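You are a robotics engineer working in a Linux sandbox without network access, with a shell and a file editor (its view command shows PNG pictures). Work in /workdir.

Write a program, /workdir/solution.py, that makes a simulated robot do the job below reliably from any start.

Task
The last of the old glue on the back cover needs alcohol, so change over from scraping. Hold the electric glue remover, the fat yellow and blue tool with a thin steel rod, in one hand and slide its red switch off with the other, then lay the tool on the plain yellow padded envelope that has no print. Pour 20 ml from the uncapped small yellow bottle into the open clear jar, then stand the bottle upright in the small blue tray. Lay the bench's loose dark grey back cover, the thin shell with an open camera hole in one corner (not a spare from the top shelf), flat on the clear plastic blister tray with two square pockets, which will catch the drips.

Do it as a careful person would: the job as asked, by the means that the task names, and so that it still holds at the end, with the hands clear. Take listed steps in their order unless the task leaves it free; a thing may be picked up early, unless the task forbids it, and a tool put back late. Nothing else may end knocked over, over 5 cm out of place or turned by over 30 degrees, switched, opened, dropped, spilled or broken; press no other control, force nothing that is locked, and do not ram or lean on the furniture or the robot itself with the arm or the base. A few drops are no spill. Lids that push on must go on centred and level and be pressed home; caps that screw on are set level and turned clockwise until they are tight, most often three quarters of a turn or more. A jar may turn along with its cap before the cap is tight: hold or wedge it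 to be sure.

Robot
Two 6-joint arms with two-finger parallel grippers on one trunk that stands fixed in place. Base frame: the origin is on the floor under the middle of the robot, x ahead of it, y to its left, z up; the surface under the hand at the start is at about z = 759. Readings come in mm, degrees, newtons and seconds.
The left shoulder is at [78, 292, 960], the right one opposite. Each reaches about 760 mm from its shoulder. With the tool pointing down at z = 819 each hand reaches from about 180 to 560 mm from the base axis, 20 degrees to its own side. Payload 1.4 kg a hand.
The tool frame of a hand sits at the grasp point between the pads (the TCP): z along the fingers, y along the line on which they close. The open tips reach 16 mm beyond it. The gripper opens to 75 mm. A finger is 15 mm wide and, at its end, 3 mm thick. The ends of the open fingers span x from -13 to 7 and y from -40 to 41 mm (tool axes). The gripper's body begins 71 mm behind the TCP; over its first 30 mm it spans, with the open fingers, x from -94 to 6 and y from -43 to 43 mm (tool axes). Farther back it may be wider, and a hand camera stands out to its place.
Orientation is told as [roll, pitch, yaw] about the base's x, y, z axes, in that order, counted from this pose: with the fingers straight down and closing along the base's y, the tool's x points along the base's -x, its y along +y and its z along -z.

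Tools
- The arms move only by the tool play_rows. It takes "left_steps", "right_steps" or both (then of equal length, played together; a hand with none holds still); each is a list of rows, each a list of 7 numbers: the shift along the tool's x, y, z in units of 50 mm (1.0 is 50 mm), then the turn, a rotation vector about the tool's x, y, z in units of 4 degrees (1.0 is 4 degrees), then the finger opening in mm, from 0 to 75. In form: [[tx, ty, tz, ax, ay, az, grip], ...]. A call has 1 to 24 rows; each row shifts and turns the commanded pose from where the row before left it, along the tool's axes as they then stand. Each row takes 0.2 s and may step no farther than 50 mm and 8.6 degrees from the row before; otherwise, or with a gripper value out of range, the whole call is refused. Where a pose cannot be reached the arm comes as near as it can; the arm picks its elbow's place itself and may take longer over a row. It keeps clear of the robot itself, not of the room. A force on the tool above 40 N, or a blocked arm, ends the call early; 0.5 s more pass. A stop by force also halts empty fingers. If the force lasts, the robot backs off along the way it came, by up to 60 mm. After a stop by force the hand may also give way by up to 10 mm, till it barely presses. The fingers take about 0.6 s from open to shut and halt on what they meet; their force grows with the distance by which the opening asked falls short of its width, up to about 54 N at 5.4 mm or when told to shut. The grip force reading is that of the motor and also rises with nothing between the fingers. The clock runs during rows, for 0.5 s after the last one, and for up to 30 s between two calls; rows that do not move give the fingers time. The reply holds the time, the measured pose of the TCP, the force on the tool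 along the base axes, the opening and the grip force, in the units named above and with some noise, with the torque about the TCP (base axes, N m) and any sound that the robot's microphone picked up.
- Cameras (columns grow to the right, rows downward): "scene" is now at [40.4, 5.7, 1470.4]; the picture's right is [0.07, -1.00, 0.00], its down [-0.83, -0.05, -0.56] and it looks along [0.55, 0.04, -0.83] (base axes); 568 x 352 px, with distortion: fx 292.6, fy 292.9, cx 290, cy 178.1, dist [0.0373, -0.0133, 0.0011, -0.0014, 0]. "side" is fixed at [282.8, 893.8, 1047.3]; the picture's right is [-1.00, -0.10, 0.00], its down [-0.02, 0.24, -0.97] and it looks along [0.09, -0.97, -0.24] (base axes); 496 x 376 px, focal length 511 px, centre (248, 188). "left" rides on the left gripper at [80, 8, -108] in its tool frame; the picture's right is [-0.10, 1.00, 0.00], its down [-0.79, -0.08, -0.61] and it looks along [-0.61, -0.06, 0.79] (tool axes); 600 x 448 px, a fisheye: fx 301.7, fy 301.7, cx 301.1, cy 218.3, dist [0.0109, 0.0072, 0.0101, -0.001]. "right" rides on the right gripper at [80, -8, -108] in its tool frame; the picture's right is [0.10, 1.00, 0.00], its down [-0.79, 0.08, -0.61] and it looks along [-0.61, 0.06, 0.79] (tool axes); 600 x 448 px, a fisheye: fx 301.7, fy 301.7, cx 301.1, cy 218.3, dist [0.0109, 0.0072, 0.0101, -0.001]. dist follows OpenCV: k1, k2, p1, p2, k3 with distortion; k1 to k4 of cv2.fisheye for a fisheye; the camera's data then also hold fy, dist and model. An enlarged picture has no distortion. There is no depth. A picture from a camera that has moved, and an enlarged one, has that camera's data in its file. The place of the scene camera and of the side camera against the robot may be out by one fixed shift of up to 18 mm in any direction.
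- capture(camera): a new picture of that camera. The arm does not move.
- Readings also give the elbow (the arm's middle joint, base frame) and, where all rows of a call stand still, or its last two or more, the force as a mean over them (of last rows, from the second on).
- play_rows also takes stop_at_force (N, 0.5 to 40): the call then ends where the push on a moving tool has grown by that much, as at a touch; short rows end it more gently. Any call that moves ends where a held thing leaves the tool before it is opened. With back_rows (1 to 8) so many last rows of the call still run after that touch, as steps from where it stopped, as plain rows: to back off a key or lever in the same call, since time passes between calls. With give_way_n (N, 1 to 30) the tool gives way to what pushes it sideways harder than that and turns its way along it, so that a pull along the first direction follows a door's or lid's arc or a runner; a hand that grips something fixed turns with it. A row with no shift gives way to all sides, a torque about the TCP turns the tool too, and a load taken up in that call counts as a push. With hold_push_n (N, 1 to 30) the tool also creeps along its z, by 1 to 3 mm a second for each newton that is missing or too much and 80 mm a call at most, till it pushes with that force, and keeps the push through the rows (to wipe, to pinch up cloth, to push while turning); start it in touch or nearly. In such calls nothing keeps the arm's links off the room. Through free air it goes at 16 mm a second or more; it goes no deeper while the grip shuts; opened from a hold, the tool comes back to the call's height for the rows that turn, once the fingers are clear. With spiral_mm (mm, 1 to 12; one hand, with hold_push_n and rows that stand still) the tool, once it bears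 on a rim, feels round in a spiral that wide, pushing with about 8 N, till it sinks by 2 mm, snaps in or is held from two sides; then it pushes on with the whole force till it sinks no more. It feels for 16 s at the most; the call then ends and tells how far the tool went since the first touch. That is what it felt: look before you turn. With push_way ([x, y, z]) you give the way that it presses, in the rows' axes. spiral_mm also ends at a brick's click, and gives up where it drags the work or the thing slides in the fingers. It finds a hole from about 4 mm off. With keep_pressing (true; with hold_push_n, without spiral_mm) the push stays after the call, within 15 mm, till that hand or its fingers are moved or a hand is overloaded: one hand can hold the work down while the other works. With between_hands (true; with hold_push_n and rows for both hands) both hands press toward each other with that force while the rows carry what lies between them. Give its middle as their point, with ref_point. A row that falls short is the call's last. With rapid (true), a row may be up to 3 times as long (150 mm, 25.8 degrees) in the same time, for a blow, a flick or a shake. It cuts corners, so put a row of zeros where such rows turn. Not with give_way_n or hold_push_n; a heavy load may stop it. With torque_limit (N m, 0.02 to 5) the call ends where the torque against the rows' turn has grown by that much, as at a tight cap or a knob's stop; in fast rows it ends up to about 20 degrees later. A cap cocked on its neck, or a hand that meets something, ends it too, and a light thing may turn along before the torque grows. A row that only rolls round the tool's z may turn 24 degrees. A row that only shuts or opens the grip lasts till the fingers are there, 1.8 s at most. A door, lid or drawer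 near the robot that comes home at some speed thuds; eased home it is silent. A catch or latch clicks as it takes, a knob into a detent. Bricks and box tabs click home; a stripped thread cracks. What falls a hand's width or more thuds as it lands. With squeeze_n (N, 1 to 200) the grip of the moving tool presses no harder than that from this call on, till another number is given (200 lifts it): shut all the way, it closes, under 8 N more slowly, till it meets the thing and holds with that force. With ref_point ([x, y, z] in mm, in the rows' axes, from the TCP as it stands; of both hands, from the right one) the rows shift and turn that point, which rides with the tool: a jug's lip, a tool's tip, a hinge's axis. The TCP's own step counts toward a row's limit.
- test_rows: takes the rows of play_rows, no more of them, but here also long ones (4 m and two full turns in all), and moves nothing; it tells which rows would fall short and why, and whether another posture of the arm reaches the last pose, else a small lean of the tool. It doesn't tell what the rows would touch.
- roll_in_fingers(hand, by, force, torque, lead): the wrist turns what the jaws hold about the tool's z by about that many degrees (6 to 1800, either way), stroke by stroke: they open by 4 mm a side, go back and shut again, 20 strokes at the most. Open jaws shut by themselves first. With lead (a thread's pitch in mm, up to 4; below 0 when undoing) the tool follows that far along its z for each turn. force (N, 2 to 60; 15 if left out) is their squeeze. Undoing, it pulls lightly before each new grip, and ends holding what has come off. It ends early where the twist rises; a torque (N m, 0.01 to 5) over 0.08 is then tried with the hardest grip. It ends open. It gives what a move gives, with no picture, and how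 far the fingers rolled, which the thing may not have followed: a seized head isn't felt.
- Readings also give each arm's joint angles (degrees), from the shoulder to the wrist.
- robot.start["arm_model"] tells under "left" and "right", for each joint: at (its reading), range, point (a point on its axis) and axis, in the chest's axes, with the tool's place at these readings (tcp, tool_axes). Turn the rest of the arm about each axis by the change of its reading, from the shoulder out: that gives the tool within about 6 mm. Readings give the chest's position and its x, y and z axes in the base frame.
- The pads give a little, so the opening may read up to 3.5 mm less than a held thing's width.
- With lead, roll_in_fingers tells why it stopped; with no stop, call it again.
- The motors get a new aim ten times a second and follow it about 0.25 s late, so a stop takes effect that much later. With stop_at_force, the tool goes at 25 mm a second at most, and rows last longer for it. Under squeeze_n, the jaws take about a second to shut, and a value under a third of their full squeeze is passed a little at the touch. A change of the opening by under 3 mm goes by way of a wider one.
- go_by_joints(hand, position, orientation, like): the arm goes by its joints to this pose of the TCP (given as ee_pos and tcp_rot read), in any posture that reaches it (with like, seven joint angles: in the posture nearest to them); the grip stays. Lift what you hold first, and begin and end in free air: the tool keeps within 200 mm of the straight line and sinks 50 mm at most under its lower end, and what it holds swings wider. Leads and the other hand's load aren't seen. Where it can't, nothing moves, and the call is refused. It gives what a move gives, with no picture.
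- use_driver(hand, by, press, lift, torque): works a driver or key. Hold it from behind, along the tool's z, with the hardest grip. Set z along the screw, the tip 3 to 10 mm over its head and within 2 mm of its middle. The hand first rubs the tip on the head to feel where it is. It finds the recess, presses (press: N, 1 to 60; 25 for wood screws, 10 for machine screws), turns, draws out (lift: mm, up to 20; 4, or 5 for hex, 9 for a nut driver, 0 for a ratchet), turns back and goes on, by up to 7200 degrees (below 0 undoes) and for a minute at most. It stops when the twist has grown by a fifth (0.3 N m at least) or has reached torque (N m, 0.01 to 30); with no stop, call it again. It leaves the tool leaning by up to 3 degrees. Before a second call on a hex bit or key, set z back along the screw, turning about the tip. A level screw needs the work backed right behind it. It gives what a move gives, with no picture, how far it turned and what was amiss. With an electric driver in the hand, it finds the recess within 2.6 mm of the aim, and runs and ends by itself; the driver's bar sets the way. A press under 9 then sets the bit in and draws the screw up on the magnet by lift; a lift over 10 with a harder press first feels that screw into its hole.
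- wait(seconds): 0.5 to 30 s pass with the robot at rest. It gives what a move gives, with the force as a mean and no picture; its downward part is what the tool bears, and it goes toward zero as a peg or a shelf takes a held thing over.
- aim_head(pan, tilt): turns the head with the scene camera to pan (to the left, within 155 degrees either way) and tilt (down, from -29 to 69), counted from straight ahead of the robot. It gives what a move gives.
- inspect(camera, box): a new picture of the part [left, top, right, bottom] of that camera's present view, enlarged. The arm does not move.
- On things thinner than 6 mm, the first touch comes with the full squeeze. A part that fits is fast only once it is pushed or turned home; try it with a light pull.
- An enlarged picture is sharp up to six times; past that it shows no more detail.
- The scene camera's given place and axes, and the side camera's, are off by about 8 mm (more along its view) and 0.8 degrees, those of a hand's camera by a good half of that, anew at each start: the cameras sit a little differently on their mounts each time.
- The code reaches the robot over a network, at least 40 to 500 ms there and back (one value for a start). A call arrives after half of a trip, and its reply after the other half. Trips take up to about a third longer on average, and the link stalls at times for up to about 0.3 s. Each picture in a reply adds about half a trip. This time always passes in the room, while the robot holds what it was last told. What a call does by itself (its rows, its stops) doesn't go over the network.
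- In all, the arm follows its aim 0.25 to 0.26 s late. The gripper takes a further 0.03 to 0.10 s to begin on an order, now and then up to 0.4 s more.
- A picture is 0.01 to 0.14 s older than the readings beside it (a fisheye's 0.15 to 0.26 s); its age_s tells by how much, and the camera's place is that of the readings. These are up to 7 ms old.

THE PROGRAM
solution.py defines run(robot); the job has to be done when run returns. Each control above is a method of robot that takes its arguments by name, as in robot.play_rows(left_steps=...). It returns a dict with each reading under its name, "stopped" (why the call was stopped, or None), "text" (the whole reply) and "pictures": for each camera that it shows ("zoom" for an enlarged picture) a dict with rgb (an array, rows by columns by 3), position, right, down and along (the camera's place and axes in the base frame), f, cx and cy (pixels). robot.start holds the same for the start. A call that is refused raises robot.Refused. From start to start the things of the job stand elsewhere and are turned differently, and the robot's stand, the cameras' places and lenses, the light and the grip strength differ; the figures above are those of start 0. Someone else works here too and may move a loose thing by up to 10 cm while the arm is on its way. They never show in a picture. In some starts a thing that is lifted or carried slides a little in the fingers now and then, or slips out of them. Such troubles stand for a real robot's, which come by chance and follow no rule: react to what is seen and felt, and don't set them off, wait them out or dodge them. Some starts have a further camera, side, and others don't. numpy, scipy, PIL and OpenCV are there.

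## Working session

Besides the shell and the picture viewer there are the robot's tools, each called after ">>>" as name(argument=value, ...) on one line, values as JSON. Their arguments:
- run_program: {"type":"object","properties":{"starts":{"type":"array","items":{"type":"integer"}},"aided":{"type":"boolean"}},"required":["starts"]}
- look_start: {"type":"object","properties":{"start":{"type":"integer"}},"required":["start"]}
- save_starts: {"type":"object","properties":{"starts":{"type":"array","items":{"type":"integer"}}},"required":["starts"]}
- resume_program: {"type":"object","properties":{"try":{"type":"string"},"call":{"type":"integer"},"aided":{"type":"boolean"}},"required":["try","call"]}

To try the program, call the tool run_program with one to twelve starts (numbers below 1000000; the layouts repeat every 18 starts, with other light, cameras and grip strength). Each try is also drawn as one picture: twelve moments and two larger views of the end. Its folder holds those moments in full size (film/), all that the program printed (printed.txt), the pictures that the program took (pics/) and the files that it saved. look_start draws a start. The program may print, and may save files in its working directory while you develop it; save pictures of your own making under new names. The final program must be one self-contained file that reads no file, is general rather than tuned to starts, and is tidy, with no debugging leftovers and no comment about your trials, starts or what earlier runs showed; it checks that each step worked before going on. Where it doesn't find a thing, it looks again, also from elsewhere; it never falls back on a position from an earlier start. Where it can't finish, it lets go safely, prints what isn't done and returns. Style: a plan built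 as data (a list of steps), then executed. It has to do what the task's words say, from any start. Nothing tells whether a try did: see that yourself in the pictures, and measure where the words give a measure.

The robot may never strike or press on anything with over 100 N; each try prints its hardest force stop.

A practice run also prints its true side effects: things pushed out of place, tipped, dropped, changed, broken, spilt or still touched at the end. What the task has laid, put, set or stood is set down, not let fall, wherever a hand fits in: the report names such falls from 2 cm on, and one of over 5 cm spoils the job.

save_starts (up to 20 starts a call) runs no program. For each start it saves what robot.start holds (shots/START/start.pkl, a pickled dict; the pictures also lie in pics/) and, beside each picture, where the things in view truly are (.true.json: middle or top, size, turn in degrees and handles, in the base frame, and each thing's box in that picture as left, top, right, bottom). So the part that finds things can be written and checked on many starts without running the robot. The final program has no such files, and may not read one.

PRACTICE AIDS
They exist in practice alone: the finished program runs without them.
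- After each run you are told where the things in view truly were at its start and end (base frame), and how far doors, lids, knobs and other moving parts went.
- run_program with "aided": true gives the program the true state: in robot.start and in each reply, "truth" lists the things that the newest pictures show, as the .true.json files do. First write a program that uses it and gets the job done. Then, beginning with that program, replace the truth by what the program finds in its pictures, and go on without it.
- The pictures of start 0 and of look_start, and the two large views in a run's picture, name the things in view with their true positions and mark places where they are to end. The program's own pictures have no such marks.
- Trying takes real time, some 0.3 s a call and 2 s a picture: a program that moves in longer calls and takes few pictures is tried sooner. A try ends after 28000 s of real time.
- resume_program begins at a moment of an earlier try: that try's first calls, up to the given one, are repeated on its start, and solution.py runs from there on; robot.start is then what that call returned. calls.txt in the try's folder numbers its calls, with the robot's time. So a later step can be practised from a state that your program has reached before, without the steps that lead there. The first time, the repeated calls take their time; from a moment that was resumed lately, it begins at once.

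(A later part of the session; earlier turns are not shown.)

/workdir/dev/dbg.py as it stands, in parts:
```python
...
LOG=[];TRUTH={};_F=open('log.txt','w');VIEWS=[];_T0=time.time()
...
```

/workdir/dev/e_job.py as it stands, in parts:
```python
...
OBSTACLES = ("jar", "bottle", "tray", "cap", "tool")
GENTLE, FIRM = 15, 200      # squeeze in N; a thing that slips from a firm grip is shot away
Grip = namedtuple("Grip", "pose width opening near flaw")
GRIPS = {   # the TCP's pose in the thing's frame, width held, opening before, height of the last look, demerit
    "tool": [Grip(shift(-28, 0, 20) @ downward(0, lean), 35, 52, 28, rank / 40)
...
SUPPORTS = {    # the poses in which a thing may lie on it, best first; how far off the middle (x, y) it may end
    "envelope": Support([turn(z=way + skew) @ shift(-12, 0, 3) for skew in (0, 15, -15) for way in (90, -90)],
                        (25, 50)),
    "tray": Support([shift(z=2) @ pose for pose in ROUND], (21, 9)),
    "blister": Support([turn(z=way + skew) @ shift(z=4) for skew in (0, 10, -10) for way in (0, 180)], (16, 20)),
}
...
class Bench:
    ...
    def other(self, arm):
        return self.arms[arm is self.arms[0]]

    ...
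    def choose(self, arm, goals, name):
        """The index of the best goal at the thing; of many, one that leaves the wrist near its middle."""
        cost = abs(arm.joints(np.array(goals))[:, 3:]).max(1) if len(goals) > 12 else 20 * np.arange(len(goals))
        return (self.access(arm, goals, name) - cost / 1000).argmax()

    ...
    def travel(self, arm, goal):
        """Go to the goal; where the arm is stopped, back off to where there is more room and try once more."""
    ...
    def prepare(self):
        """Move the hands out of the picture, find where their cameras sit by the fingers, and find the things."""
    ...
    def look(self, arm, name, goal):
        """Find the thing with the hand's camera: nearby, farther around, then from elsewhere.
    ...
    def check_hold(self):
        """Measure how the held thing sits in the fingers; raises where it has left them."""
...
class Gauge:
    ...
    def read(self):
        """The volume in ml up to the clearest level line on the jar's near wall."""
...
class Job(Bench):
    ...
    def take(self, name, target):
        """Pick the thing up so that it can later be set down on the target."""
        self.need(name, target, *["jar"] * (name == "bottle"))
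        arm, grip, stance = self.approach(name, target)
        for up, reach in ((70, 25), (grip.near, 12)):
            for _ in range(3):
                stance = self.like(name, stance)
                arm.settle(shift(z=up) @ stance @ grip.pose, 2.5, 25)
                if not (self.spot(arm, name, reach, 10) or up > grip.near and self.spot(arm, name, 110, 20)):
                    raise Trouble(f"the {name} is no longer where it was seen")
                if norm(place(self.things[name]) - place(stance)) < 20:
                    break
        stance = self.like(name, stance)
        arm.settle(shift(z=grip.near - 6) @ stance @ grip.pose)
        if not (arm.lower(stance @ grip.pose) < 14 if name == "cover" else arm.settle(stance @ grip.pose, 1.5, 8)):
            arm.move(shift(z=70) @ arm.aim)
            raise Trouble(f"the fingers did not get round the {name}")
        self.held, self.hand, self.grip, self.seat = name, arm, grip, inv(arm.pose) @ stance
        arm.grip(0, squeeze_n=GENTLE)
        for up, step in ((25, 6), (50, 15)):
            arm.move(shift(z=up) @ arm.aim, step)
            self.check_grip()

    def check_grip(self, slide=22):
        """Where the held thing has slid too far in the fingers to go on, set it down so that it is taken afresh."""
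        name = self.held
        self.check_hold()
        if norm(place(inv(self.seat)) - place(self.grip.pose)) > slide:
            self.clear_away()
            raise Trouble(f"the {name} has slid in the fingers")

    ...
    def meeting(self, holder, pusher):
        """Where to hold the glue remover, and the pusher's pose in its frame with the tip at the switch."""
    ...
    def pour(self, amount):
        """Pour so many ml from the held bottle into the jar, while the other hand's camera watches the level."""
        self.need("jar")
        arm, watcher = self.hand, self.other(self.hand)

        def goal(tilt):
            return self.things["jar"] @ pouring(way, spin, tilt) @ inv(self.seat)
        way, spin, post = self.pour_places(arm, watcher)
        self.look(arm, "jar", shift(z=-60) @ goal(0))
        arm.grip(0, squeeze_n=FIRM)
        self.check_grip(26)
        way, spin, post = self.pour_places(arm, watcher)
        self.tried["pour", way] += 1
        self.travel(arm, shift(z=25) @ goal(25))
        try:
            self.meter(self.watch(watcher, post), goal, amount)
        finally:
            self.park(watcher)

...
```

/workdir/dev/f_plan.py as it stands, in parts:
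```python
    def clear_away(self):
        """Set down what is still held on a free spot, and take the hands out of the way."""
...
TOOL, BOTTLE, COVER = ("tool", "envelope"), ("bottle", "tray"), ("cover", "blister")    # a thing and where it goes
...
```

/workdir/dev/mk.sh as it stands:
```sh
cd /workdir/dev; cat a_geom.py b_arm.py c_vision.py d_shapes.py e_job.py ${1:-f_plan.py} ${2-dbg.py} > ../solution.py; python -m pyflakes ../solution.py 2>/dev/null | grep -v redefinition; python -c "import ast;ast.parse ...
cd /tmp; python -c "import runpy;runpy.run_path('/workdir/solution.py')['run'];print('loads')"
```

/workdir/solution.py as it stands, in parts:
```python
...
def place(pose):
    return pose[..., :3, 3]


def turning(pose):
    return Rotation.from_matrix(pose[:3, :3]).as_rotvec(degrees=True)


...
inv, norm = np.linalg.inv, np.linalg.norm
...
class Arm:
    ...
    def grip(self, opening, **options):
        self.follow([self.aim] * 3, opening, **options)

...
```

>>> run_program(starts=[42,97,103,111,129,137])

```text
start 42: the program ran to its end; ended at 415 s after 244 calls; force stops 0; side effects: none; picture: runs/044_start42/film.png
truly, at the start (base frame, mm): electric glue remover middle [533.0, 229.0, 772.0], turned -38.0 degrees; glue remover switch middle [532.0, 229.0, 787.0], slid to 6.0 (shut 0.0, open 6.0); wide padded envelope middle [271.0, 395.0, 761.0], turned 140.0 degrees; yellow needle bottle middle [411.0, 56.0, 806.0], turned -106.0 degrees; alcohol jar middle [381.0, 168.0, 791.0], turned -165.0 degrees; screw tray middle [276.0, 153.0, 765.0], turned 55.0 degrees; phone back cover middle [264.0, -231.0, 760.0], turned -29.0 degrees; two-pocket blister tray middle [405.0, -169.0, 763.0], turned 166.0 degrees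; charging cable middle [535.0, -299.0, 764.0]; clamping rubber band middle [645.0, -245.0, 766.0]; rubber-banded phone middle [645.0, -245.0, 766.0], turned -24.0 degrees; replacement screen middle [608.0, -157.0, 761.0], turned -29.0 degrees; glue tube cap middle [680.0, -380.0, 773.0], turned -90.0 degrees; charging board middle [602.0, -45.0, 761.0], turned -94.0 degrees; needle cap middle [450.0, 500.0, 783.0], turned -90.0 degrees; charging plug middle [546.0, 1.0, 767.0], turned -9.0 degrees
truly, at the end (base frame, mm): electric glue remover middle [533.0, 229.0, 772.0], turned -38.0 degrees; wide padded envelope middle [271.0, 395.0, 761.0], turned 140.0 degrees; yellow needle bottle middle [411.0, 35.0, 806.0], turned -107.0 degrees; alcohol jar middle [378.0, 169.0, 791.0], turned -165.0 degrees; screw tray middle [276.0, 153.0, 765.0], turned 55.0 degrees; phone back cover middle [264.0, -231.0, 760.0], turned -29.0 degrees; two-pocket blister tray middle [405.0, -169.0, 763.0], turned 166.0 degrees; needle cap middle [450.0, 500.0, 783.0], turned -90.0 degrees; jar lid middle [450.0, 600.0, 765.0], turned -90.0 degrees; charging cable middle [535.0, -299.0, 764.0]; microfibre cloth middle [598.0, -655.0, 761.0]
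truly, parts that move: glue remover switch slides from 0 (shut) to 6 (open) mm: 6 at the start, 6 to 6 on the way, 6 at the end; glue remover rod turns from 0 (shut) to 360 (open) degrees: 303591 at the start, 303591 to 2.26466e+06 on the way, 2.26466e+06 at the end; screwdriver swivel turns from 0 (shut) to 360 (open) degrees: 0 at the start, 0 to 0 on the way, 0 at the end; charging port slides from 0 (shut) to 0 (open) mm: 0 at the start, 0 to 0 on the way, 0 at the end
133 take the bottle has slid in the fingers
15 51>51 50>50 [lift: the bottle has slid in the fingers] 51>50 52>53 50>50

start 97: the program ran to its end; ended at 351 s after 237 calls; force stops 0; side effects: none; picture: runs/044_start97/film.png
truly, at the start (base frame, mm): electric glue remover middle [633.0, 229.0, 772.0], turned -38.0 degrees; wide padded envelope middle [422.0, 407.0, 761.0], turned -51.0 degrees; yellow needle bottle middle [352.0, 24.0, 806.0], turned -68.0 degrees; alcohol jar middle [516.0, 210.0, 791.0], turned -64.0 degrees; screw tray middle [362.0, 143.0, 765.0], turned 140.0 degrees; phone back cover middle [350.0, -132.0, 760.0], turned -75.0 degrees; two-pocket blister tray middle [503.0, -211.0, 761.0], turned -8.0 degrees; charging cable middle [635.0, -301.0, 762.0]; replacement screen middle [708.0, -157.0, 761.0], turned -29.0 degrees; clamping rubber band middle [745.0, -245.0, 766.0]; rubber-banded phone middle [745.0, -245.0, 766.0], turned -24.0 degrees; glue tube cap middle [780.0, -380.0, 773.0], turned -90.0 degrees; charging plug middle [646.0, 1.0, 767.0], turned -9.0 degrees; charging board middle [702.0, -45.0, 761.0], turned -94.0 degrees; needle cap middle [550.0, 500.0, 783.0], turned -90.0 degrees; SIM card middle [712.0, -20.0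, 762.0], turned -82.0 degrees
truly, at the end (base frame, mm): electric glue remover middle [633.0, 229.0, 772.0], turned -38.0 degrees; wide padded envelope middle [422.0, 407.0, 761.0], turned -51.0 degrees; yellow needle bottle middle [361.0, 30.0, 806.0], turned -38.0 degrees; alcohol jar middle [516.0, 210.0, 791.0], turned -64.0 degrees; screw tray middle [362.0, 143.0, 765.0], turned 140.0 degrees; phone back cover middle [350.0, -132.0, 760.0], turned -75.0 degrees; two-pocket blister tray middle [503.0, -211.0, 761.0], turned -8.0 degrees; needle cap middle [550.0, 500.0, 783.0], turned -90.0 degrees; jar lid middle [550.0, 600.0, 765.0], turned -90.0 degrees
truly, parts that move: glue remover switch slides from 0 (shut) to 6 (open) mm: 6 at the start, 6 to 6 on the way, 6 at the end; glue remover rod turns from 0 (shut) to 360 (open) degrees: 276847 at the start, 276847 to 1.89611e+06 on the way, 1.89611e+06 at the end; screwdriver swivel turns from 0 (shut) to 360 (open) degrees: 0 at the start, 0 to 0 on the way, 0 at the end
15 50>50 48>48 50>49 48>48 50>50 65>66

start 103: the program ran to its end; ended at 373 s after 223 calls; force stops 0; side effects: none; picture: runs/044_start103/film.png
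truly, at the start (base frame, mm): electric glue remover middle [583.0, 229.0, 772.0], turned -38.0 degrees; glue remover switch middle [582.0, 229.0, 787.0], slid to 6.0 (shut 0.0, open 6.0); wide padded envelope middle [318.0, 362.0, 761.0], turned 176.0 degrees; yellow needle bottle middle [400.0, -7.0, 806.0], turned 149.0 degrees; alcohol jar middle [477.0, 115.0, 791.0], turned 137.0 degrees; screw tray middle [271.0, 155.0, 765.0], turned -2.0 degrees; phone back cover middle [298.0, -119.0, 760.0], turned 103.0 degrees; two-pocket blister tray middle [470.0, -223.0, 761.0], turned -159.0 degrees; charging cable middle [587.0, -303.0, 763.0]; replacement screen middle [658.0, -157.0, 761.0], turned -29.0 degrees; clamping rubber band middle [695.0, -245.0, 766.0]; rubber-banded phone middle [695.0, -245.0, 766.0], turned -24.0 degrees; glue tube cap middle [730.0, -380.0, 773.0], turned -90.0 degrees; charging board middle [652.0, -45.0, 761.0], turned -94.0 degrees; charging plug middle [596.0, 1.0, 767.0], turned -9.0 degrees; needle cap middle [500.0, 500.0, 783.0], turned -90.0 degrees
truly, at the end (base frame, mm): electric glue remover middle [583.0, 229.0, 772.0], turned -38.0 degrees; wide padded envelope middle [318.0, 362.0, 761.0], turned 176.0 degrees; yellow needle bottle middle [413.0, -6.0, 806.0], turned 93.0 degrees; alcohol jar middle [477.0, 115.0, 791.0], turned 137.0 degrees; screw tray middle [271.0, 155.0, 765.0], turned -2.0 degrees; phone back cover middle [298.0, -119.0, 760.0], turned 103.0 degrees; two-pocket blister tray middle [470.0, -223.0, 761.0], turned -159.0 degrees; needle cap middle [500.0, 500.0, 783.0], turned -90.0 degrees; jar lid middle [500.0, 600.0, 765.0], turned -90.0 degrees; charging cable middle [587.0, -303.0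, 763.0]
truly, parts that move: glue remover switch slides from 0 (shut) to 6 (open) mm: 6 at the start, 6 to 6 on the way, 6 at the end; glue remover rod turns from 0 (shut) to 360 (open) degrees: 283587 at the start, 283587 to 2.02288e+06 on the way, 2.02288e+06 at the end; screwdriver swivel turns from 0 (shut) to 360 (open) degrees: 0 at the start, 0 to 0 on the way, 0 at the end; charging port slides from 0 (shut) to 0 (open) mm: -0 at the start, -0 to -0 on the way, -0 at the end
53 take the bottle has slid in the fingers
186 take the bottle is not in the hand
15 [lift: the bottle has slid in the fingers] 49>49 48>49 46>51 [lift: the bottle is not in the hand] 47>47

start 111: the program ran to its end; ended at 391 s after 246 calls; force stops 0; side effects: none; picture: runs/044_start111/film.png
truly, at the start (base frame, mm): electric glue remover middle [583.0, 179.0, 772.0], turned -38.0 degrees; glue remover switch middle [582.0, 179.0, 787.0], slid to 6.0 (shut 0.0, open 6.0); wide padded envelope middle [347.0, 313.0, 761.0], turned 78.0 degrees; yellow needle bottle middle [428.0, -133.0, 806.0], turned 128.0 degrees; alcohol jar middle [360.0, 147.0, 791.0], turned 82.0 degrees; screw tray middle [389.0, 3.0, 765.0], turned -169.0 degrees; phone back cover middle [303.0, -103.0, 760.0], turned 72.0 degrees; two-pocket blister tray middle [478.0, -288.0, 761.0], turned -91.0 degrees; charging cable middle [586.0, -347.0, 763.0]; replacement screen middle [658.0, -207.0, 761.0], turned -29.0 degrees; clamping rubber band middle [695.0, -295.0, 766.0]; rubber-banded phone middle [695.0, -295.0, 766.0], turned -24.0 degrees; charging plug middle [596.0, -49.0, 767.0], turned -9.0 degrees; charging board middle [652.0, -95.0, 761.0], turned -94.0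 degrees; glue tube cap middle [730.0, -430.0, 773.0], turned -90.0 degrees; needle cap middle [500.0, 450.0, 783.0], turned -90.0 degrees
truly, at the end (base frame, mm): electric glue remover middle [583.0, 179.0, 772.0], turned -38.0 degrees; wide padded envelope middle [347.0, 313.0, 761.0], turned 78.0 degrees; yellow needle bottle middle [425.0, -119.0, 806.0], turned 2.0 degrees; alcohol jar middle [360.0, 147.0, 791.0], turned 82.0 degrees; screw tray middle [389.0, 3.0, 765.0], turned -169.0 degrees; phone back cover middle [303.0, -103.0, 760.0], turned 72.0 degrees; two-pocket blister tray middle [478.0, -288.0, 761.0], turned -91.0 degrees; needle cap middle [500.0, 450.0, 783.0], turned -90.0 degrees; jar lid middle [500.0, 550.0, 765.0], turned -90.0 degrees; charging cable middle [586.0, -347.0, 763.0]
truly, parts that move: glue remover switch slides from 0 (shut) to 6 (open) mm: 6 at the start, 6 to 6 on the way, 6 at the end; glue remover rod turns from 0 (shut) to 360 (open) degrees: 343276 at the start, 343276 to 2.0438e+06 on the way, 2.0438e+06 at the end; screwdriver swivel turns from 0 (shut) to 360 (open) degrees: 0 at the start, 0 to 0 on the way, 0 at the end
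15 58>62 51>53 47>47 51>51 44>44 50>50

start 129: the program ran to its end; ended at 418 s after 216 calls; force stops 0; side effects: none; picture: runs/044_start129/film.png
truly, at the start (base frame, mm): electric glue remover middle [583.0, 179.0, 772.0], turned -38.0 degrees; glue remover switch middle [582.0, 179.0, 787.0], slid to 6.0 (shut 0.0, open 6.0); wide padded envelope middle [347.0, 313.0, 761.0], turned 78.0 degrees; yellow needle bottle middle [428.0, -133.0, 806.0], turned 128.0 degrees; alcohol jar middle [360.0, 147.0, 791.0], turned 82.0 degrees; screw tray middle [389.0, 3.0, 765.0], turned -169.0 degrees; phone back cover middle [303.0, -103.0, 760.0], turned 72.0 degrees; two-pocket blister tray middle [478.0, -288.0, 761.0], turned -91.0 degrees; charging cable middle [586.0, -347.0, 763.0]; replacement screen middle [658.0, -207.0, 761.0], turned -29.0 degrees; clamping rubber band middle [695.0, -295.0, 766.0]; rubber-banded phone middle [695.0, -295.0, 766.0], turned -24.0 degrees; charging plug middle [596.0, -49.0, 767.0], turned -9.0 degrees; charging board middle [652.0, -95.0, 761.0], turned -94.0 degrees; glue tube cap middle [730.0, -430.0, 773.0], turned -90.0 degrees; glue tube middle [740.0, -167.0, 772.0], turned -66.0 degrees
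truly, at the end (base frame, mm): electric glue remover middle [583.0, 179.0, 772.0], turned -38.0 degrees; glue remover switch middle [582.0, 179.0, 787.0], slid to 6.0 (shut 0.0, open 6.0); wide padded envelope middle [347.0, 313.0, 761.0], turned 78.0 degrees; yellow needle bottle middle [433.0, -135.0, 806.0], turned 2.0 degrees; alcohol jar middle [360.0, 147.0, 791.0], turned 82.0 degrees; screw tray middle [389.0, 3.0, 765.0], turned -169.0 degrees; phone back cover middle [303.0, -103.0, 760.0], turned 72.0 degrees; two-pocket blister tray middle [478.0, -288.0, 761.0], turned -91.0 degrees; needle cap middle [500.0, 450.0, 783.0], turned -90.0 degrees; jar lid middle [500.0, 550.0, 765.0], turned -90.0 degrees; charging cable middle [586.0, -347.0, 763.0]
truly, parts that move: glue remover switch slides from 0 (shut) to 6 (open) mm: 6 at the start, 6 to 6 on the way, 6 at the end; glue remover rod turns from 0 (shut) to 360 (open) degrees: 496678 at the start, 496678 to 2.14312e+06 on the way, 2.14312e+06 at the end; screwdriver swivel turns from 0 (shut) to 360 (open) degrees: 0 at the start, 0 to 0 on the way, 0 at the end
29 take the bottle is not in the hand
15 [lift: the bottle is not in the hand] 50>53 48>48 52>52 53>53 48>48

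start 137: the program ran to its end; ended at 327 s after 237 calls; force stops 0; side effects: none; picture: runs/044_start137/film.png
truly, at the start (base frame, mm): electric glue remover middle [533.0, 179.0, 772.0], turned -38.0 degrees; glue remover switch middle [532.0, 179.0, 787.0], slid to 6.0 (shut 0.0, open 6.0); wide padded envelope middle [317.0, 347.0, 761.0], turned -63.0 degrees; yellow needle bottle middle [362.0, 11.0, 806.0], turned -30.0 degrees; alcohol jar middle [326.0, 113.0, 791.0], turned 67.0 degrees; screw tray middle [263.0, -18.0, 765.0], turned 91.0 degrees; phone back cover middle [230.0, -274.0, 760.0], turned 7.0 degrees; two-pocket blister tray middle [403.0, -266.0, 761.0], turned -8.0 degrees; charging cable middle [535.0, -351.0, 762.0]; replacement screen middle [608.0, -207.0, 761.0], turned -29.0 degrees; clamping rubber band middle [645.0, -295.0, 766.0]; rubber-banded phone middle [645.0, -295.0, 766.0], turned -24.0 degrees; charging plug middle [546.0, -49.0, 767.0], turned -9.0 degrees; glue tube cap middle [680.0, -430.0, 773.0], turned -90.0 degrees; glue tube middle [690.0, -167.0, 772.0], turned -66.0 degrees; SIM tray middle [641.0, -66.0, 763.0], turned -103.0 degrees
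truly, at the end (base frame, mm): electric glue remover middle [533.0, 179.0, 772.0], turned -38.0 degrees; wide padded envelope middle [317.0, 347.0, 761.0], turned -63.0 degrees; yellow needle bottle middle [347.0, 23.0, 806.0], turned -81.0 degrees; alcohol jar middle [326.0, 113.0, 791.0], turned 67.0 degrees; screw tray middle [263.0, -18.0, 765.0], turned 91.0 degrees; phone back cover middle [230.0, -274.0, 760.0], turned 7.0 degrees; two-pocket blister tray middle [403.0, -266.0, 761.0], turned -8.0 degrees; needle cap middle [450.0, 450.0, 783.0], turned -90.0 degrees; jar lid middle [450.0, 550.0, 765.0], turned -90.0 degrees; charging cable middle [535.0, -351.0, 762.0]; solder reel middle [622.0, 600.0, 771.0], turned -90.0 degrees
truly, parts that move: glue remover switch slides from 0 (shut) to 6 (open) mm: 6 at the start, 6 to 6 on the way, 6 at the end; glue remover rod turns from 0 (shut) to 360 (open) degrees: 280999 at the start, 280999 to 1.78881e+06 on the way, 1.78881e+06 at the end; screwdriver swivel turns from 0 (shut) to 360 (open) degrees: 0 at the start, 0 to 0 on the way, 0 at the end
120 take the bottle has slid in the fingers
15 52>52 48>48 [lift: the bottle has slid in the fingers] 54>54 50>50 51>52
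```

```bash
cd /workdir/dev; cp e_job.py e_job_v23.py; python - <<'E'
s=open('e_job.py').read()
s=s.replace('''GENTLE, FIRM = 15, 200      # squeeze in N; a thing that slips from a firm grip is shot away
''','''GENTLE, FIRM = 15, 200      # squeeze in N
SQUEEZES = {"tool": GENTLE, "bottle": FIRM, "cover": GENTLE}    # what only the tips hold can shoot out of a firm grip
''')
s=s.replace('''        arm.grip(0, squeeze_n=GENTLE)
''','''        arm.grip(0, squeeze_n=SQUEEZES[name])
''')
s=s.replace('''        arm.grip(0, squeeze_n=FIRM)
        self.check_grip(26)''','''        self.check_grip(26)''')
open('e_job.py','w').write(s)
E
diff e_job_v23.py e_job.py
cat > x_squeeze2.py <<'E'


SQUEEZES.update(tool=SQUEEZE, cover=SQUEEZE)


def run(robot):
    job = Job(robot)
    job.prepare()
    out = {'tool': [], 'cover': []}
    for name, target in [TOOL, COVER] * 5:
        stage = 'lift'
        if name in job.missing: continue
        before = place(job.things[name]).copy() if name in job.things else np.zeros(3)
        try:
            job.take(name, target)
            arm = job.hand
            first = job.seat.copy()
            stage = 'carry'
            if name == 'tool':
                job.travel(arm, job.meeting(arm, job.other(arm))[0] @ inv(job.seat))
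            else:
                goals = [job.things[target] @ rest @ inv(job.seat) for rest in SUPPORTS[target].rests]
                job.look(arm, target, goals[job.choose(arm, goals, target)])
            job.check_hold()
            d0, d1 = first @ job.grip.pose, job.seat @ inv(first)
            out[name].append('%.0f/%.0f>%.0f/%.0f' % (norm(place(d0)), norm(turning(d0)), norm(place(d1)), norm(turning(d1))))
            stage = 'back'
            job.clear_away()
        except Trouble as t:
            out[name].append('[%d %s: %s]' % (len(LOG), stage, t))
            try:
                if job.held: job.clear_away()
            except Trouble: pass
    for name in out: print(SQUEEZES[name], name, ' '.join(out[name]))
E
for q in 200 15; do (cat f_plan.py; sed "s/=SQUEEZE\b/=$q/g" x_squeeze2.py) > /tmp/x_$q.py; done; sh mk.sh /tmp/x_200.py dbg.py; grep -n "^SQUEEZES" ../solution.py
```

```text
7c7,8
< GENTLE, FIRM = 15, 200      # squeeze in N; a thing that slips from a firm grip is shot away
---
> GENTLE, FIRM = 15, 200      # squeeze in N
> SQUEEZES = {"tool": GENTLE, "bottle": FIRM, "cover": GENTLE}    # what only the tips hold can shoot out of a firm grip
409c410
<         arm.grip(0, squeeze_n=GENTLE)
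---
>         arm.grip(0, squeeze_n=SQUEEZES[name])
605d605
<         arm.grip(0, squeeze_n=FIRM)
loads
625:SQUEEZES = {"tool": GENTLE, "bottle": FIRM, "cover": GENTLE}    # what only the tips hold can shoot out of a firm grip
1342:SQUEEZES.update(tool=200, cover=200)
```

>>> run_program(starts=[42,97,103,111,129,137])

```text
start 42: the program ran to its end; ended at 656 s after 373 calls; force stops 2, the hardest at 47 N; side effects: none; picture: runs/045_start42/film.png
truly, at the start (base frame, mm): electric glue remover middle [533.0, 229.0, 772.0], turned -38.0 degrees; glue remover switch middle [532.0, 229.0, 787.0], slid to 6.0 (shut 0.0, open 6.0); wide padded envelope middle [271.0, 395.0, 761.0], turned 140.0 degrees; yellow needle bottle middle [411.0, 56.0, 806.0], turned -106.0 degrees; alcohol jar middle [381.0, 168.0, 791.0], turned -165.0 degrees; screw tray middle [276.0, 153.0, 765.0], turned 55.0 degrees; phone back cover middle [264.0, -231.0, 760.0], turned -29.0 degrees; two-pocket blister tray middle [405.0, -169.0, 763.0], turned 166.0 degrees; charging cable middle [535.0, -299.0, 764.0]; clamping rubber band middle [645.0, -245.0, 766.0]; rubber-banded phone middle [645.0, -245.0, 766.0], turned -24.0 degrees; replacement screen middle [608.0, -157.0, 761.0], turned -29.0 degrees; glue tube cap middle [680.0, -380.0, 773.0], turned -90.0 degrees; charging board middle [602.0, -45.0, 761.0], turned -94.0 degrees; needle cap middle [450.0, 500.0, 783.0], turned -90.0 degrees; charging plug middle [546.0, 1.0, 767.0], turned -9.0 degrees
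truly, at the end (base frame, mm): electric glue remover middle [505.0, 252.0, 772.0], turned -37.0 degrees; wide padded envelope middle [271.0, 395.0, 761.0], turned 140.0 degrees; yellow needle bottle middle [411.0, 56.0, 806.0], turned -106.0 degrees; alcohol jar middle [381.0, 168.0, 791.0], turned -165.0 degrees; screw tray middle [276.0, 153.0, 765.0], turned 55.0 degrees; phone back cover middle [256.0, -208.0, 760.0], turned -26.0 degrees; two-pocket blister tray middle [405.0, -169.0, 763.0], turned 166.0 degrees; needle cap middle [450.0, 500.0, 783.0], turned -90.0 degrees; jar lid middle [450.0, 600.0, 765.0], turned -90.0 degrees; charging cable middle [535.0, -299.0, 764.0]; microfibre cloth middle [598.0, -655.0, 761.0]
truly, parts that move: glue remover switch slides from 0 (shut) to 6 (open) mm: 6 at the start, 6 to 6 on the way, 6 at the end; screwdriver swivel turns from 0 (shut) to 360 (open) degrees: 0 at the start, 0 to 0 on the way, 0 at the end; glue remover rod turns from 0 (shut) to 360 (open) degrees: 286930 at the start, 286930 to 3.25305e+06 on the way, 3.25305e+06 at the end; charging port slides from 0 (shut) to 0 (open) mm: 0 at the start, 0 to 0 on the way, 0 at the end
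232 take the cover is not in the hand
200 tool 1/1>1/0 1/1>0/1 0/1>0/0 [256 carry: the tool is not in the hand] 1/1>1/0
200 cover 2/1>0/0 2/1>1/0 [232 lift: the cover is not in the hand] 3/0>0/0 2/1>0/0

start 97: the program ran to its end; ended at 584 s after 379 calls; force stops 2, the hardest at 40 N; side effects: none; picture: runs/045_start97/film.png
truly, at the start (base frame, mm): electric glue remover middle [633.0, 229.0, 772.0], turned -38.0 degrees; wide padded envelope middle [422.0, 407.0, 761.0], turned -51.0 degrees; yellow needle bottle middle [352.0, 24.0, 806.0], turned -68.0 degrees; alcohol jar middle [516.0, 210.0, 791.0], turned -64.0 degrees; screw tray middle [362.0, 143.0, 765.0], turned 140.0 degrees; phone back cover middle [350.0, -132.0, 760.0], turned -75.0 degrees; two-pocket blister tray middle [503.0, -211.0, 761.0], turned -8.0 degrees; charging cable middle [635.0, -301.0, 762.0]; replacement screen middle [708.0, -157.0, 761.0], turned -29.0 degrees; clamping rubber band middle [745.0, -245.0, 766.0]; rubber-banded phone middle [745.0, -245.0, 766.0], turned -24.0 degrees; glue tube cap middle [780.0, -380.0, 773.0], turned -90.0 degrees; charging plug middle [646.0, 1.0, 767.0], turned -9.0 degrees; charging board middle [702.0, -45.0, 761.0], turned -94.0 degrees; needle cap middle [550.0, 500.0, 783.0], turned -90.0 degrees; SIM card middle [712.0, -20.0, 762.0], turned -82.0 degrees
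truly, at the end (base frame, mm): electric glue remover middle [626.0, 225.0, 772.0], turned -39.0 degrees; wide padded envelope middle [422.0, 407.0, 761.0], turned -51.0 degrees; yellow needle bottle middle [352.0, 24.0, 806.0], turned -68.0 degrees; alcohol jar middle [516.0, 210.0, 791.0], turned -64.0 degrees; screw tray middle [362.0, 143.0, 765.0], turned 140.0 degrees; phone back cover middle [354.0, -130.0, 760.0], turned -77.0 degrees; two-pocket blister tray middle [503.0, -211.0, 761.0], turned -8.0 degrees; needle cap middle [550.0, 500.0, 783.0], turned -90.0 degrees; jar lid middle [550.0, 600.0, 765.0], turned -90.0 degrees
truly, parts that move: glue remover switch slides from 0 (shut) to 6 (open) mm: 6 at the start, 6 to 6 on the way, 6 at the end; screwdriver swivel turns from 0 (shut) to 360 (open) degrees: 0 at the start, 0 to 0 on the way, 0 at the end; glue remover rod turns from 0 (shut) to 360 (open) degrees: 260779 at the start, 260779 to 2.86958e+06 on the way, 2.86958e+06 at the end; charging port slides from 0 (shut) to 0 (open) mm: -0 at the start, -0 to -0 on the way, -0 at the end
261 take the tool is not in the hand
200 tool 2/2>0/0 2/1>0/0 1/1>6/1 [261 lift: the tool is not in the hand] 3/2>0/0
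200 cover 3/1>0/0 3/0>0/0 3/1>0/0 3/1>0/0 3/0>0/0

start 103: the program ran to its end; ended at 596 s after 410 calls; force stops 0; side effects: none; picture: runs/045_start103/film.png
truly, at the start (base frame, mm): electric glue remover middle [583.0, 229.0, 772.0], turned -38.0 degrees; glue remover switch middle [582.0, 229.0, 787.0], slid to 6.0 (shut 0.0, open 6.0); wide padded envelope middle [318.0, 362.0, 761.0], turned 176.0 degrees; yellow needle bottle middle [400.0, -7.0, 806.0], turned 149.0 degrees; alcohol jar middle [477.0, 115.0, 791.0], turned 137.0 degrees; screw tray middle [271.0, 155.0, 765.0], turned -2.0 degrees; phone back cover middle [298.0, -119.0, 760.0], turned 103.0 degrees; two-pocket blister tray middle [470.0, -223.0, 761.0], turned -159.0 degrees; charging cable middle [587.0, -303.0, 763.0]; replacement screen middle [658.0, -157.0, 761.0], turned -29.0 degrees; clamping rubber band middle [695.0, -245.0, 766.0]; rubber-banded phone middle [695.0, -245.0, 766.0], turned -24.0 degrees; glue tube cap middle [730.0, -380.0, 773.0], turned -90.0 degrees; charging board middle [652.0, -45.0, 761.0], turned -94.0 degrees; charging plug middle [596.0, 1.0, 767.0], turned -9.0 degrees; needle cap middle [500.0, 500.0, 783.0], turned -90.0 degrees
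truly, at the end (base frame, mm): electric glue remover middle [591.0, 228.0, 772.0], turned -36.0 degrees; wide padded envelope middle [318.0, 362.0, 761.0], turned 176.0 degrees; yellow needle bottle middle [400.0, -7.0, 806.0], turned 149.0 degrees; alcohol jar middle [477.0, 115.0, 791.0], turned 137.0 degrees; screw tray middle [271.0, 155.0, 765.0], turned -2.0 degrees; phone back cover middle [303.0, -114.0, 760.0], turned 106.0 degrees; two-pocket blister tray middle [470.0, -223.0, 761.0], turned -159.0 degrees; needle cap middle [500.0, 500.0, 783.0], turned -90.0 degrees; jar lid middle [500.0, 600.0, 765.0], turned -90.0 degrees; charging cable middle [587.0, -303.0, 763.0]
truly, parts that move: glue remover switch slides from 0 (shut) to 6 (open) mm: 6 at the start, 6 to 6 on the way, 6 at the end; screwdriver swivel turns from 0 (shut) to 360 (open) degrees: 0 at the start, 0 to 0 on the way, 0 at the end; glue remover rod turns from 0 (shut) to 360 (open) degrees: 271347 at the start, 271347 to 2.93611e+06 on the way, 2.93611e+06 at the end; charging port slides from 0 (shut) to 0 (open) mm: -0 at the start, -0 to -0 on the way, -0 at the end
200 tool 2/3>0/1 1/2>0/1 1/1>0/0 1/0>1/1 3/2>1/1
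200 cover 4/4>1/0 6/4>0/1 7/3>0/0 7/2>0/0 6/3>0/1

start 111: the program ran to its end; ended at 548 s after 355 calls; force stops 0; side effects: back cover was dropped, not set down; phone back cover was let fall 9 cm into its place; picture: runs/045_start111/film.png
truly, at the start (base frame, mm): electric glue remover middle [583.0, 179.0, 772.0], turned -38.0 degrees; glue remover switch middle [582.0, 179.0, 787.0], slid to 6.0 (shut 0.0, open 6.0); wide padded envelope middle [347.0, 313.0, 761.0], turned 78.0 degrees; yellow needle bottle middle [428.0, -133.0, 806.0], turned 128.0 degrees; alcohol jar middle [360.0, 147.0, 791.0], turned 82.0 degrees; screw tray middle [389.0, 3.0, 765.0], turned -169.0 degrees; phone back cover middle [303.0, -103.0, 760.0], turned 72.0 degrees; two-pocket blister tray middle [478.0, -288.0, 761.0], turned -91.0 degrees; charging cable middle [586.0, -347.0, 763.0]; replacement screen middle [658.0, -207.0, 761.0], turned -29.0 degrees; clamping rubber band middle [695.0, -295.0, 766.0]; rubber-banded phone middle [695.0, -295.0, 766.0], turned -24.0 degrees; charging plug middle [596.0, -49.0, 767.0], turned -9.0 degrees; charging board middle [652.0, -95.0, 761.0], turned -94.0 degrees; glue tube cap middle [730.0, -430.0, 773.0], turned -90.0 degrees; needle cap middle [500.0, 450.0, 783.0], turned -90.0 degrees
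truly, at the end (base frame, mm): electric glue remover middle [600.0, 176.0, 772.0], turned -37.0 degrees; glue remover switch middle [599.0, 177.0, 787.0], slid to 6.0 (shut 0.0, open 6.0); wide padded envelope middle [347.0, 313.0, 761.0], turned 78.0 degrees; yellow needle bottle middle [428.0, -133.0, 806.0], turned 128.0 degrees; alcohol jar middle [360.0, 147.0, 791.0], turned 82.0 degrees; screw tray middle [389.0, 3.0, 765.0], turned -169.0 degrees; phone back cover middle [248.0, -106.0, 760.0], turned 86.0 degrees; two-pocket blister tray middle [478.0, -288.0, 761.0], turned -91.0 degrees; needle cap middle [500.0, 450.0, 783.0], turned -90.0 degrees; jar lid middle [500.0, 550.0, 765.0], turned -90.0 degrees; charging plug middle [596.0, -49.0, 767.0], turned -9.0 degrees; charging cable middle [586.0, -347.0, 763.0]; opened phone middle [611.0, 48.0, 766.0], turned -9.0 degrees; charging board middle [652.0, -95.0, 761.0], turned -94.0 degrees; red silicone mat top [688.0, 25.0, 762.0], turned -90.0 degrees
truly, parts that move: glue remover switch slides from 0 (shut) to 6 (open) mm: 6 at the start, 6 to 6 on the way, 6 at the end; screwdriver swivel turns from 0 (shut) to 360 (open) degrees: 0 at the start, 0 to 0 on the way, -0 at the end; glue remover rod turns from 0 (shut) to 360 (open) degrees: 266117 at the start, 266117 to 2.79069e+06 on the way, 2.79069e+06 at the end; separator mains switch slides from 0 (shut) to 8 (open) mm: 8 at the start, 8 to 8 on the way, 8 at the end
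355 take the cover is not in the hand
200 tool 2/1>0/1 2/2>0/0 2/3>3/1 1/1>0/0 3/2>0/0
200 cover 5/4>1/1 4/3>1/1 [214 carry: the cover is not in the hand] 16/11>6/3 [355 lift: the cover is not in the hand]

start 129: the program ran to its end; ended at 680 s after 373 calls; force stops 1, the hardest at 40 N; side effects: none; picture: runs/045_start129/film.png
truly, at the start (base frame, mm): electric glue remover middle [583.0, 179.0, 772.0], turned -38.0 degrees; glue remover switch middle [582.0, 179.0, 787.0], slid to 6.0 (shut 0.0, open 6.0); wide padded envelope middle [347.0, 313.0, 761.0], turned 78.0 degrees; yellow needle bottle middle [428.0, -133.0, 806.0], turned 128.0 degrees; alcohol jar middle [360.0, 147.0, 791.0], turned 82.0 degrees; screw tray middle [389.0, 3.0, 765.0], turned -169.0 degrees; phone back cover middle [303.0, -103.0, 760.0], turned 72.0 degrees; two-pocket blister tray middle [478.0, -288.0, 761.0], turned -91.0 degrees; charging cable middle [586.0, -347.0, 763.0]; replacement screen middle [658.0, -207.0, 761.0], turned -29.0 degrees; clamping rubber band middle [695.0, -295.0, 766.0]; rubber-banded phone middle [695.0, -295.0, 766.0], turned -24.0 degrees; charging plug middle [596.0, -49.0, 767.0], turned -9.0 degrees; charging board middle [652.0, -95.0, 761.0], turned -94.0 degrees; glue tube cap middle [730.0, -430.0, 773.0], turned -90.0 degrees; glue tube middle [740.0, -167.0, 772.0], turned -66.0 degrees
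truly, at the end (base frame, mm): electric glue remover middle [600.0, 174.0, 772.0], turned -40.0 degrees; glue remover switch middle [599.0, 174.0, 787.0], slid to 6.0 (shut 0.0, open 6.0); wide padded envelope middle [347.0, 313.0, 761.0], turned 78.0 degrees; yellow needle bottle middle [428.0, -133.0, 806.0], turned 128.0 degrees; alcohol jar middle [360.0, 147.0, 791.0], turned 82.0 degrees; screw tray middle [389.0, 3.0, 765.0], turned -169.0 degrees; phone back cover middle [299.0, -110.0, 760.0], turned 70.0 degrees; two-pocket blister tray middle [478.0, -288.0, 761.0], turned -91.0 degrees; needle cap middle [500.0, 450.0, 783.0], turned -90.0 degrees; jar lid middle [500.0, 550.0, 765.0], turned -90.0 degrees; charging cable middle [586.0, -347.0, 763.0]
truly, parts that move: glue remover switch slides from 0 (shut) to 6 (open) mm: 6 at the start, 6 to 6 on the way, 6 at the end; screwdriver swivel turns from 0 (shut) to 360 (open) degrees: 0 at the start, -0.1 to 0.1 on the way, 0 at the end; glue remover rod turns from 0 (shut) to 360 (open) degrees: 294209 at the start, 294209 to 3.3485e+06 on the way, 3.3485e+06 at the end; vacuum switch slides from 0 (shut) to 8 (open) mm: -0 at the start, -0 to -0 on the way, -0 at the end; top pedestal drawer slides from 0 (shut) to 455 (open) mm: 0 at the start, 0 to 0 on the way, 0 at the end
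69 take the cover is not in the hand
200 tool 2/1>1/1 1/1>0/1 2/1>0/0 2/1>0/1 2/2>0/0
200 cover [69 lift: the cover is not in the hand] 6/7>2/5 3/2>1/2 6/3>0/0 3/2>1/2

start 137: the program ran to its end; ended at 574 s after 377 calls; force stops 4, the hardest at 46 N; side effects: none; picture: runs/045_start137/film.png
truly, at the start (base frame, mm): electric glue remover middle [533.0, 179.0, 772.0], turned -38.0 degrees; glue remover switch middle [532.0, 179.0, 787.0], slid to 6.0 (shut 0.0, open 6.0); wide padded envelope middle [317.0, 347.0, 761.0], turned -63.0 degrees; yellow needle bottle middle [362.0, 11.0, 806.0], turned -30.0 degrees; alcohol jar middle [326.0, 113.0, 791.0], turned 67.0 degrees; screw tray middle [263.0, -18.0, 765.0], turned 91.0 degrees; phone back cover middle [230.0, -274.0, 760.0], turned 7.0 degrees; two-pocket blister tray middle [403.0, -266.0, 761.0], turned -8.0 degrees; charging cable middle [535.0, -351.0, 762.0]; replacement screen middle [608.0, -207.0, 761.0], turned -29.0 degrees; clamping rubber band middle [645.0, -295.0, 766.0]; rubber-banded phone middle [645.0, -295.0, 766.0], turned -24.0 degrees; charging plug middle [546.0, -49.0, 767.0], turned -9.0 degrees; glue tube cap middle [680.0, -430.0, 773.0], turned -90.0 degrees; glue tube middle [690.0, -167.0, 772.0], turned -66.0 degrees; SIM tray middle [641.0, -66.0, 763.0], turned -103.0 degrees
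truly, at the end (base frame, mm): electric glue remover middle [541.0, 185.0, 772.0], turned -41.0 degrees; wide padded envelope middle [317.0, 347.0, 761.0], turned -63.0 degrees; yellow needle bottle middle [362.0, 11.0, 806.0], turned -30.0 degrees; alcohol jar middle [326.0, 113.0, 791.0], turned 67.0 degrees; screw tray middle [263.0, -18.0, 765.0], turned 91.0 degrees; phone back cover middle [223.0, -258.0, 760.0], turned 9.0 degrees; two-pocket blister tray middle [403.0, -266.0, 761.0], turned -8.0 degrees; needle cap middle [450.0, 450.0, 783.0], turned -90.0 degrees; jar lid middle [450.0, 550.0, 765.0], turned -90.0 degrees; charging cable middle [535.0, -351.0, 762.0]; solder reel middle [622.0, 600.0, 771.0], turned -90.0 degrees
truly, parts that move: glue remover switch slides from 0 (shut) to 6 (open) mm: 6 at the start, 6 to 6 on the way, 6 at the end; screwdriver swivel turns from 0 (shut) to 360 (open) degrees: 0 at the start, 0 to 0 on the way, 0 at the end; glue remover rod turns from 0 (shut) to 360 (open) degrees: 259808 at the start, 259808 to 2.77301e+06 on the way, 2.77301e+06 at the end
146 take the cover is not in the hand
200 tool 1/2>0/0 2/1>1/5 1/2>0/2 2/1>2/0 1/1>0/1
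200 cover 6/2>1/1 [146 lift: the cover is not in the hand] 2/1>1/0 5/2>2/3 3/5>1/1
```

```bash
cd /workdir/runs; for f in 045*/log.txt; do grep -A2 "passed its limit" $f | grep -v "passed its\|^--" | cut -c1-150 | tr '\n' ' ' | sed 's/lowered \([-0-9.]*\)/lowered \1\n/g'; done; grep -B14 -m1 "passed its limit" 045_start137/log.txt | cut -c1-140; cd ../dev;  sh mk.sh /tmp/x_15.py dbg.py; grep -n "^SQUEEZES.up" ../solution.py
```

```text
254    mv l grip 3 at [579.4 198.3 774.3] lag [0. 0. 0.] [-0.  0.  0.] F [-1.3, 0.0, -0.2] w 48.2 0.0 t 465.6 255    mv l grip 3 at [579.4 198.4 774.5] lag [0.  0.1 0.2] [-0.1  0.1  0. ] F [-1.3, 0.5, 1.0] w 51.8 0.1 t 467.1 44    mv l grip 3 at [513.7 194.8 777.4] lag [0. 0. 0.] [ 0.  0. -0.] F [3.2, -0.4, 0.2] w 49.0 0.0 t 78.0 45    mv l grip 3 at [512.9 194.7 777.7] lag [-0.8 -0.1  0.3] [-0.3  0.4  0. ] F [-2.6, 0.1, 0.1] w 51.9 0.1 t 79.2 219    mv r lower 1 at [ 232.  -213.   773.3] lag [0. 0. 0.] [-0. -0.  0.] F [-0.6, -0.5, 5.3] w 37.6 51.7 t 336.2 219 lowered 10.4
 253    mv l grip 3 at [514.6 205.6 778.6] lag [0. 0. 0.] [-0.  0.  0.] F [3.5, -2.2, 3.5] w 47.1 0.0 t 383.7 254    mv l grip 3 at [513.3 203.8 778.8] lag [-1.3 -1.8  0.2] [-0.3  0.2 -0. ] F [3.1, -0.7, 3.0] w 52.5 0.1 t 384.9 373    mv r grip 3 at [ 233.9 -209.   775.1] lag [0. 0. 0.] [ 0. -0. -0.] F [1.8, -1.5, -0.2] w 51.6 0.1 t 566.5 374    mv r grip 3 at [ 236.5 -209.1  774.7] lag [ 2.6 -0.1 -0.4] [-0.1 -0.7 -0. ] F [-0.7, -1.3, -0.3] w 57.4 0.0 t 567.7 291    mv r lower 1 at [ 291.  -169.2  777.2] lag [0. 0. 0.] [-0.  0.  0.] F [-0.6, -0.5, 2.5] w 37.4 56.8 t 470.5 291 lowered 12.2
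 330    mv l grip 3 at [481.9 266.5 781.2] lag [0. 0. 0.] [ 0. -0.  0.] F [1.5, 0.4, -0.7] w 48.2 0.0 t 589.4 331    mv l grip 3 at [481.8 268.4 781.3] lag [-0.1  1.9  0.1] [ 0.1 -0.1  0.3] F [1.8, -0.2, 0.9] w 52.3 0.1 t 590.8 121    mv l grip 3 at [618.9 244.2 781.6] lag [0. 0. 0.] [ 0. -0. -0.] F [3.2, 0.4, -1.3] w 47.5 0.1 t 187.4 122    mv l grip 3 at [619.5 243.4 781.9] lag [ 0.6 -0.8  0.3] [ 0.1 -0.1  0. ] F [-0.8, 0.4, 0.6] w 51.8 0.1 t 188.6 337    mv l grip 3 at [610.  242.1 781. ] lag [0. 0. 0.] [-0.  0.  0.] F [-5.6, -0.9, 1.1] w 48.8 0.2 t 520.8 338    mv l grip 3 at [610.7 242.9 781.3] lag [0.7 0.8 0.3] [ 0.2 -0.2  0.1] F [-0.2, -0.3, -0.4] w 51.9 0.2 t 522.0 34 see tool check_hold 0.89 [398.9   2.  897.1] tilt [ 0.9 -1.8] yaw -89.2 
34    grip [-28.4   0.   21.1] z [ 19.2   0.1 -54. ] y [ 1.8 57.3  0.7]
34 >> clear_away [] cpu 45 wall 166
34 >> park ['right'] cpu 45 wall 166
35    mv l travel 13 at [507.7 196.  834.6] lag [-1.3 -0.9  4.5] [-0.1  0.  -0.5] F [2.3, -0.5, 1.2] w 35.0 51.6 t 69.2
36    mv l lower 2 at [508.9 196.  824.8] lag [-0.9 -1.4  4.7] [-0.3  0.1 -0.7] F [0.4, -0.5, 0.7] w 35.0 51.6 t 70.2
37    mv l lower 2 at [509.4 196.8 813.6] lag [-0.5 -1.2  3.5] [-0.   0.2 -0.1] F [-1.0, 1.0, 0.7] w 35.0 51.8 t 71.2
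38    mv l lower 2 at [509.8 197.4 803.1] lag [ 0.1 -0.7  3. ] [0.1 0.1 0.1] F [1.8, -0.4, 1.1] w 35.0 52.1 t 72.2
39    mv l lower 2 at [508.8 197.5 793.6] lag [-0.5 -0.3  3.5] [0.1 0.2 0.3] F [-0.6, 0.1, 1.2] w 35.0 52.2 t 73.1
40    mv l lower 2 at [509.3 197.  783.7] lag [-0.1 -0.4  3.6] [0.1 0.4 0.2] F [0.1, 0.5, 0.9] w 35.0 51.7 t 74.1
41    mv l lower 2 at [509.4 196.5 783. ] lag [ 0.2 -0.8 10.4] [-0.   0.4  0.3] F [1.9, 0.3, 4.0] w 35.0 51.9 t 75.1
42    mv l lower 2 at [509.7 196.2 782.2] lag [ 0.7 -1.4 16.7] [-0.   0.3  0.3] F [-1.4, 1.3, 7.9] w 35.0 51.3 t 76.1
43    mv l lower 2 at [509.8 196.  781.7] lag [ 1.2 -2.  23.1] [-0.3  0.1  0.3] F [0.3, 0.4, 11.5] w 35.0 51.5 t 77.1
43 lowered 16.6
44   # play_rows stopped in row 1 (left hand): the force on the tool passed its limit at 40 N (the readings are from after the stop); the co
loads
1342:SQUEEZES.update(tool=15, cover=15)
```

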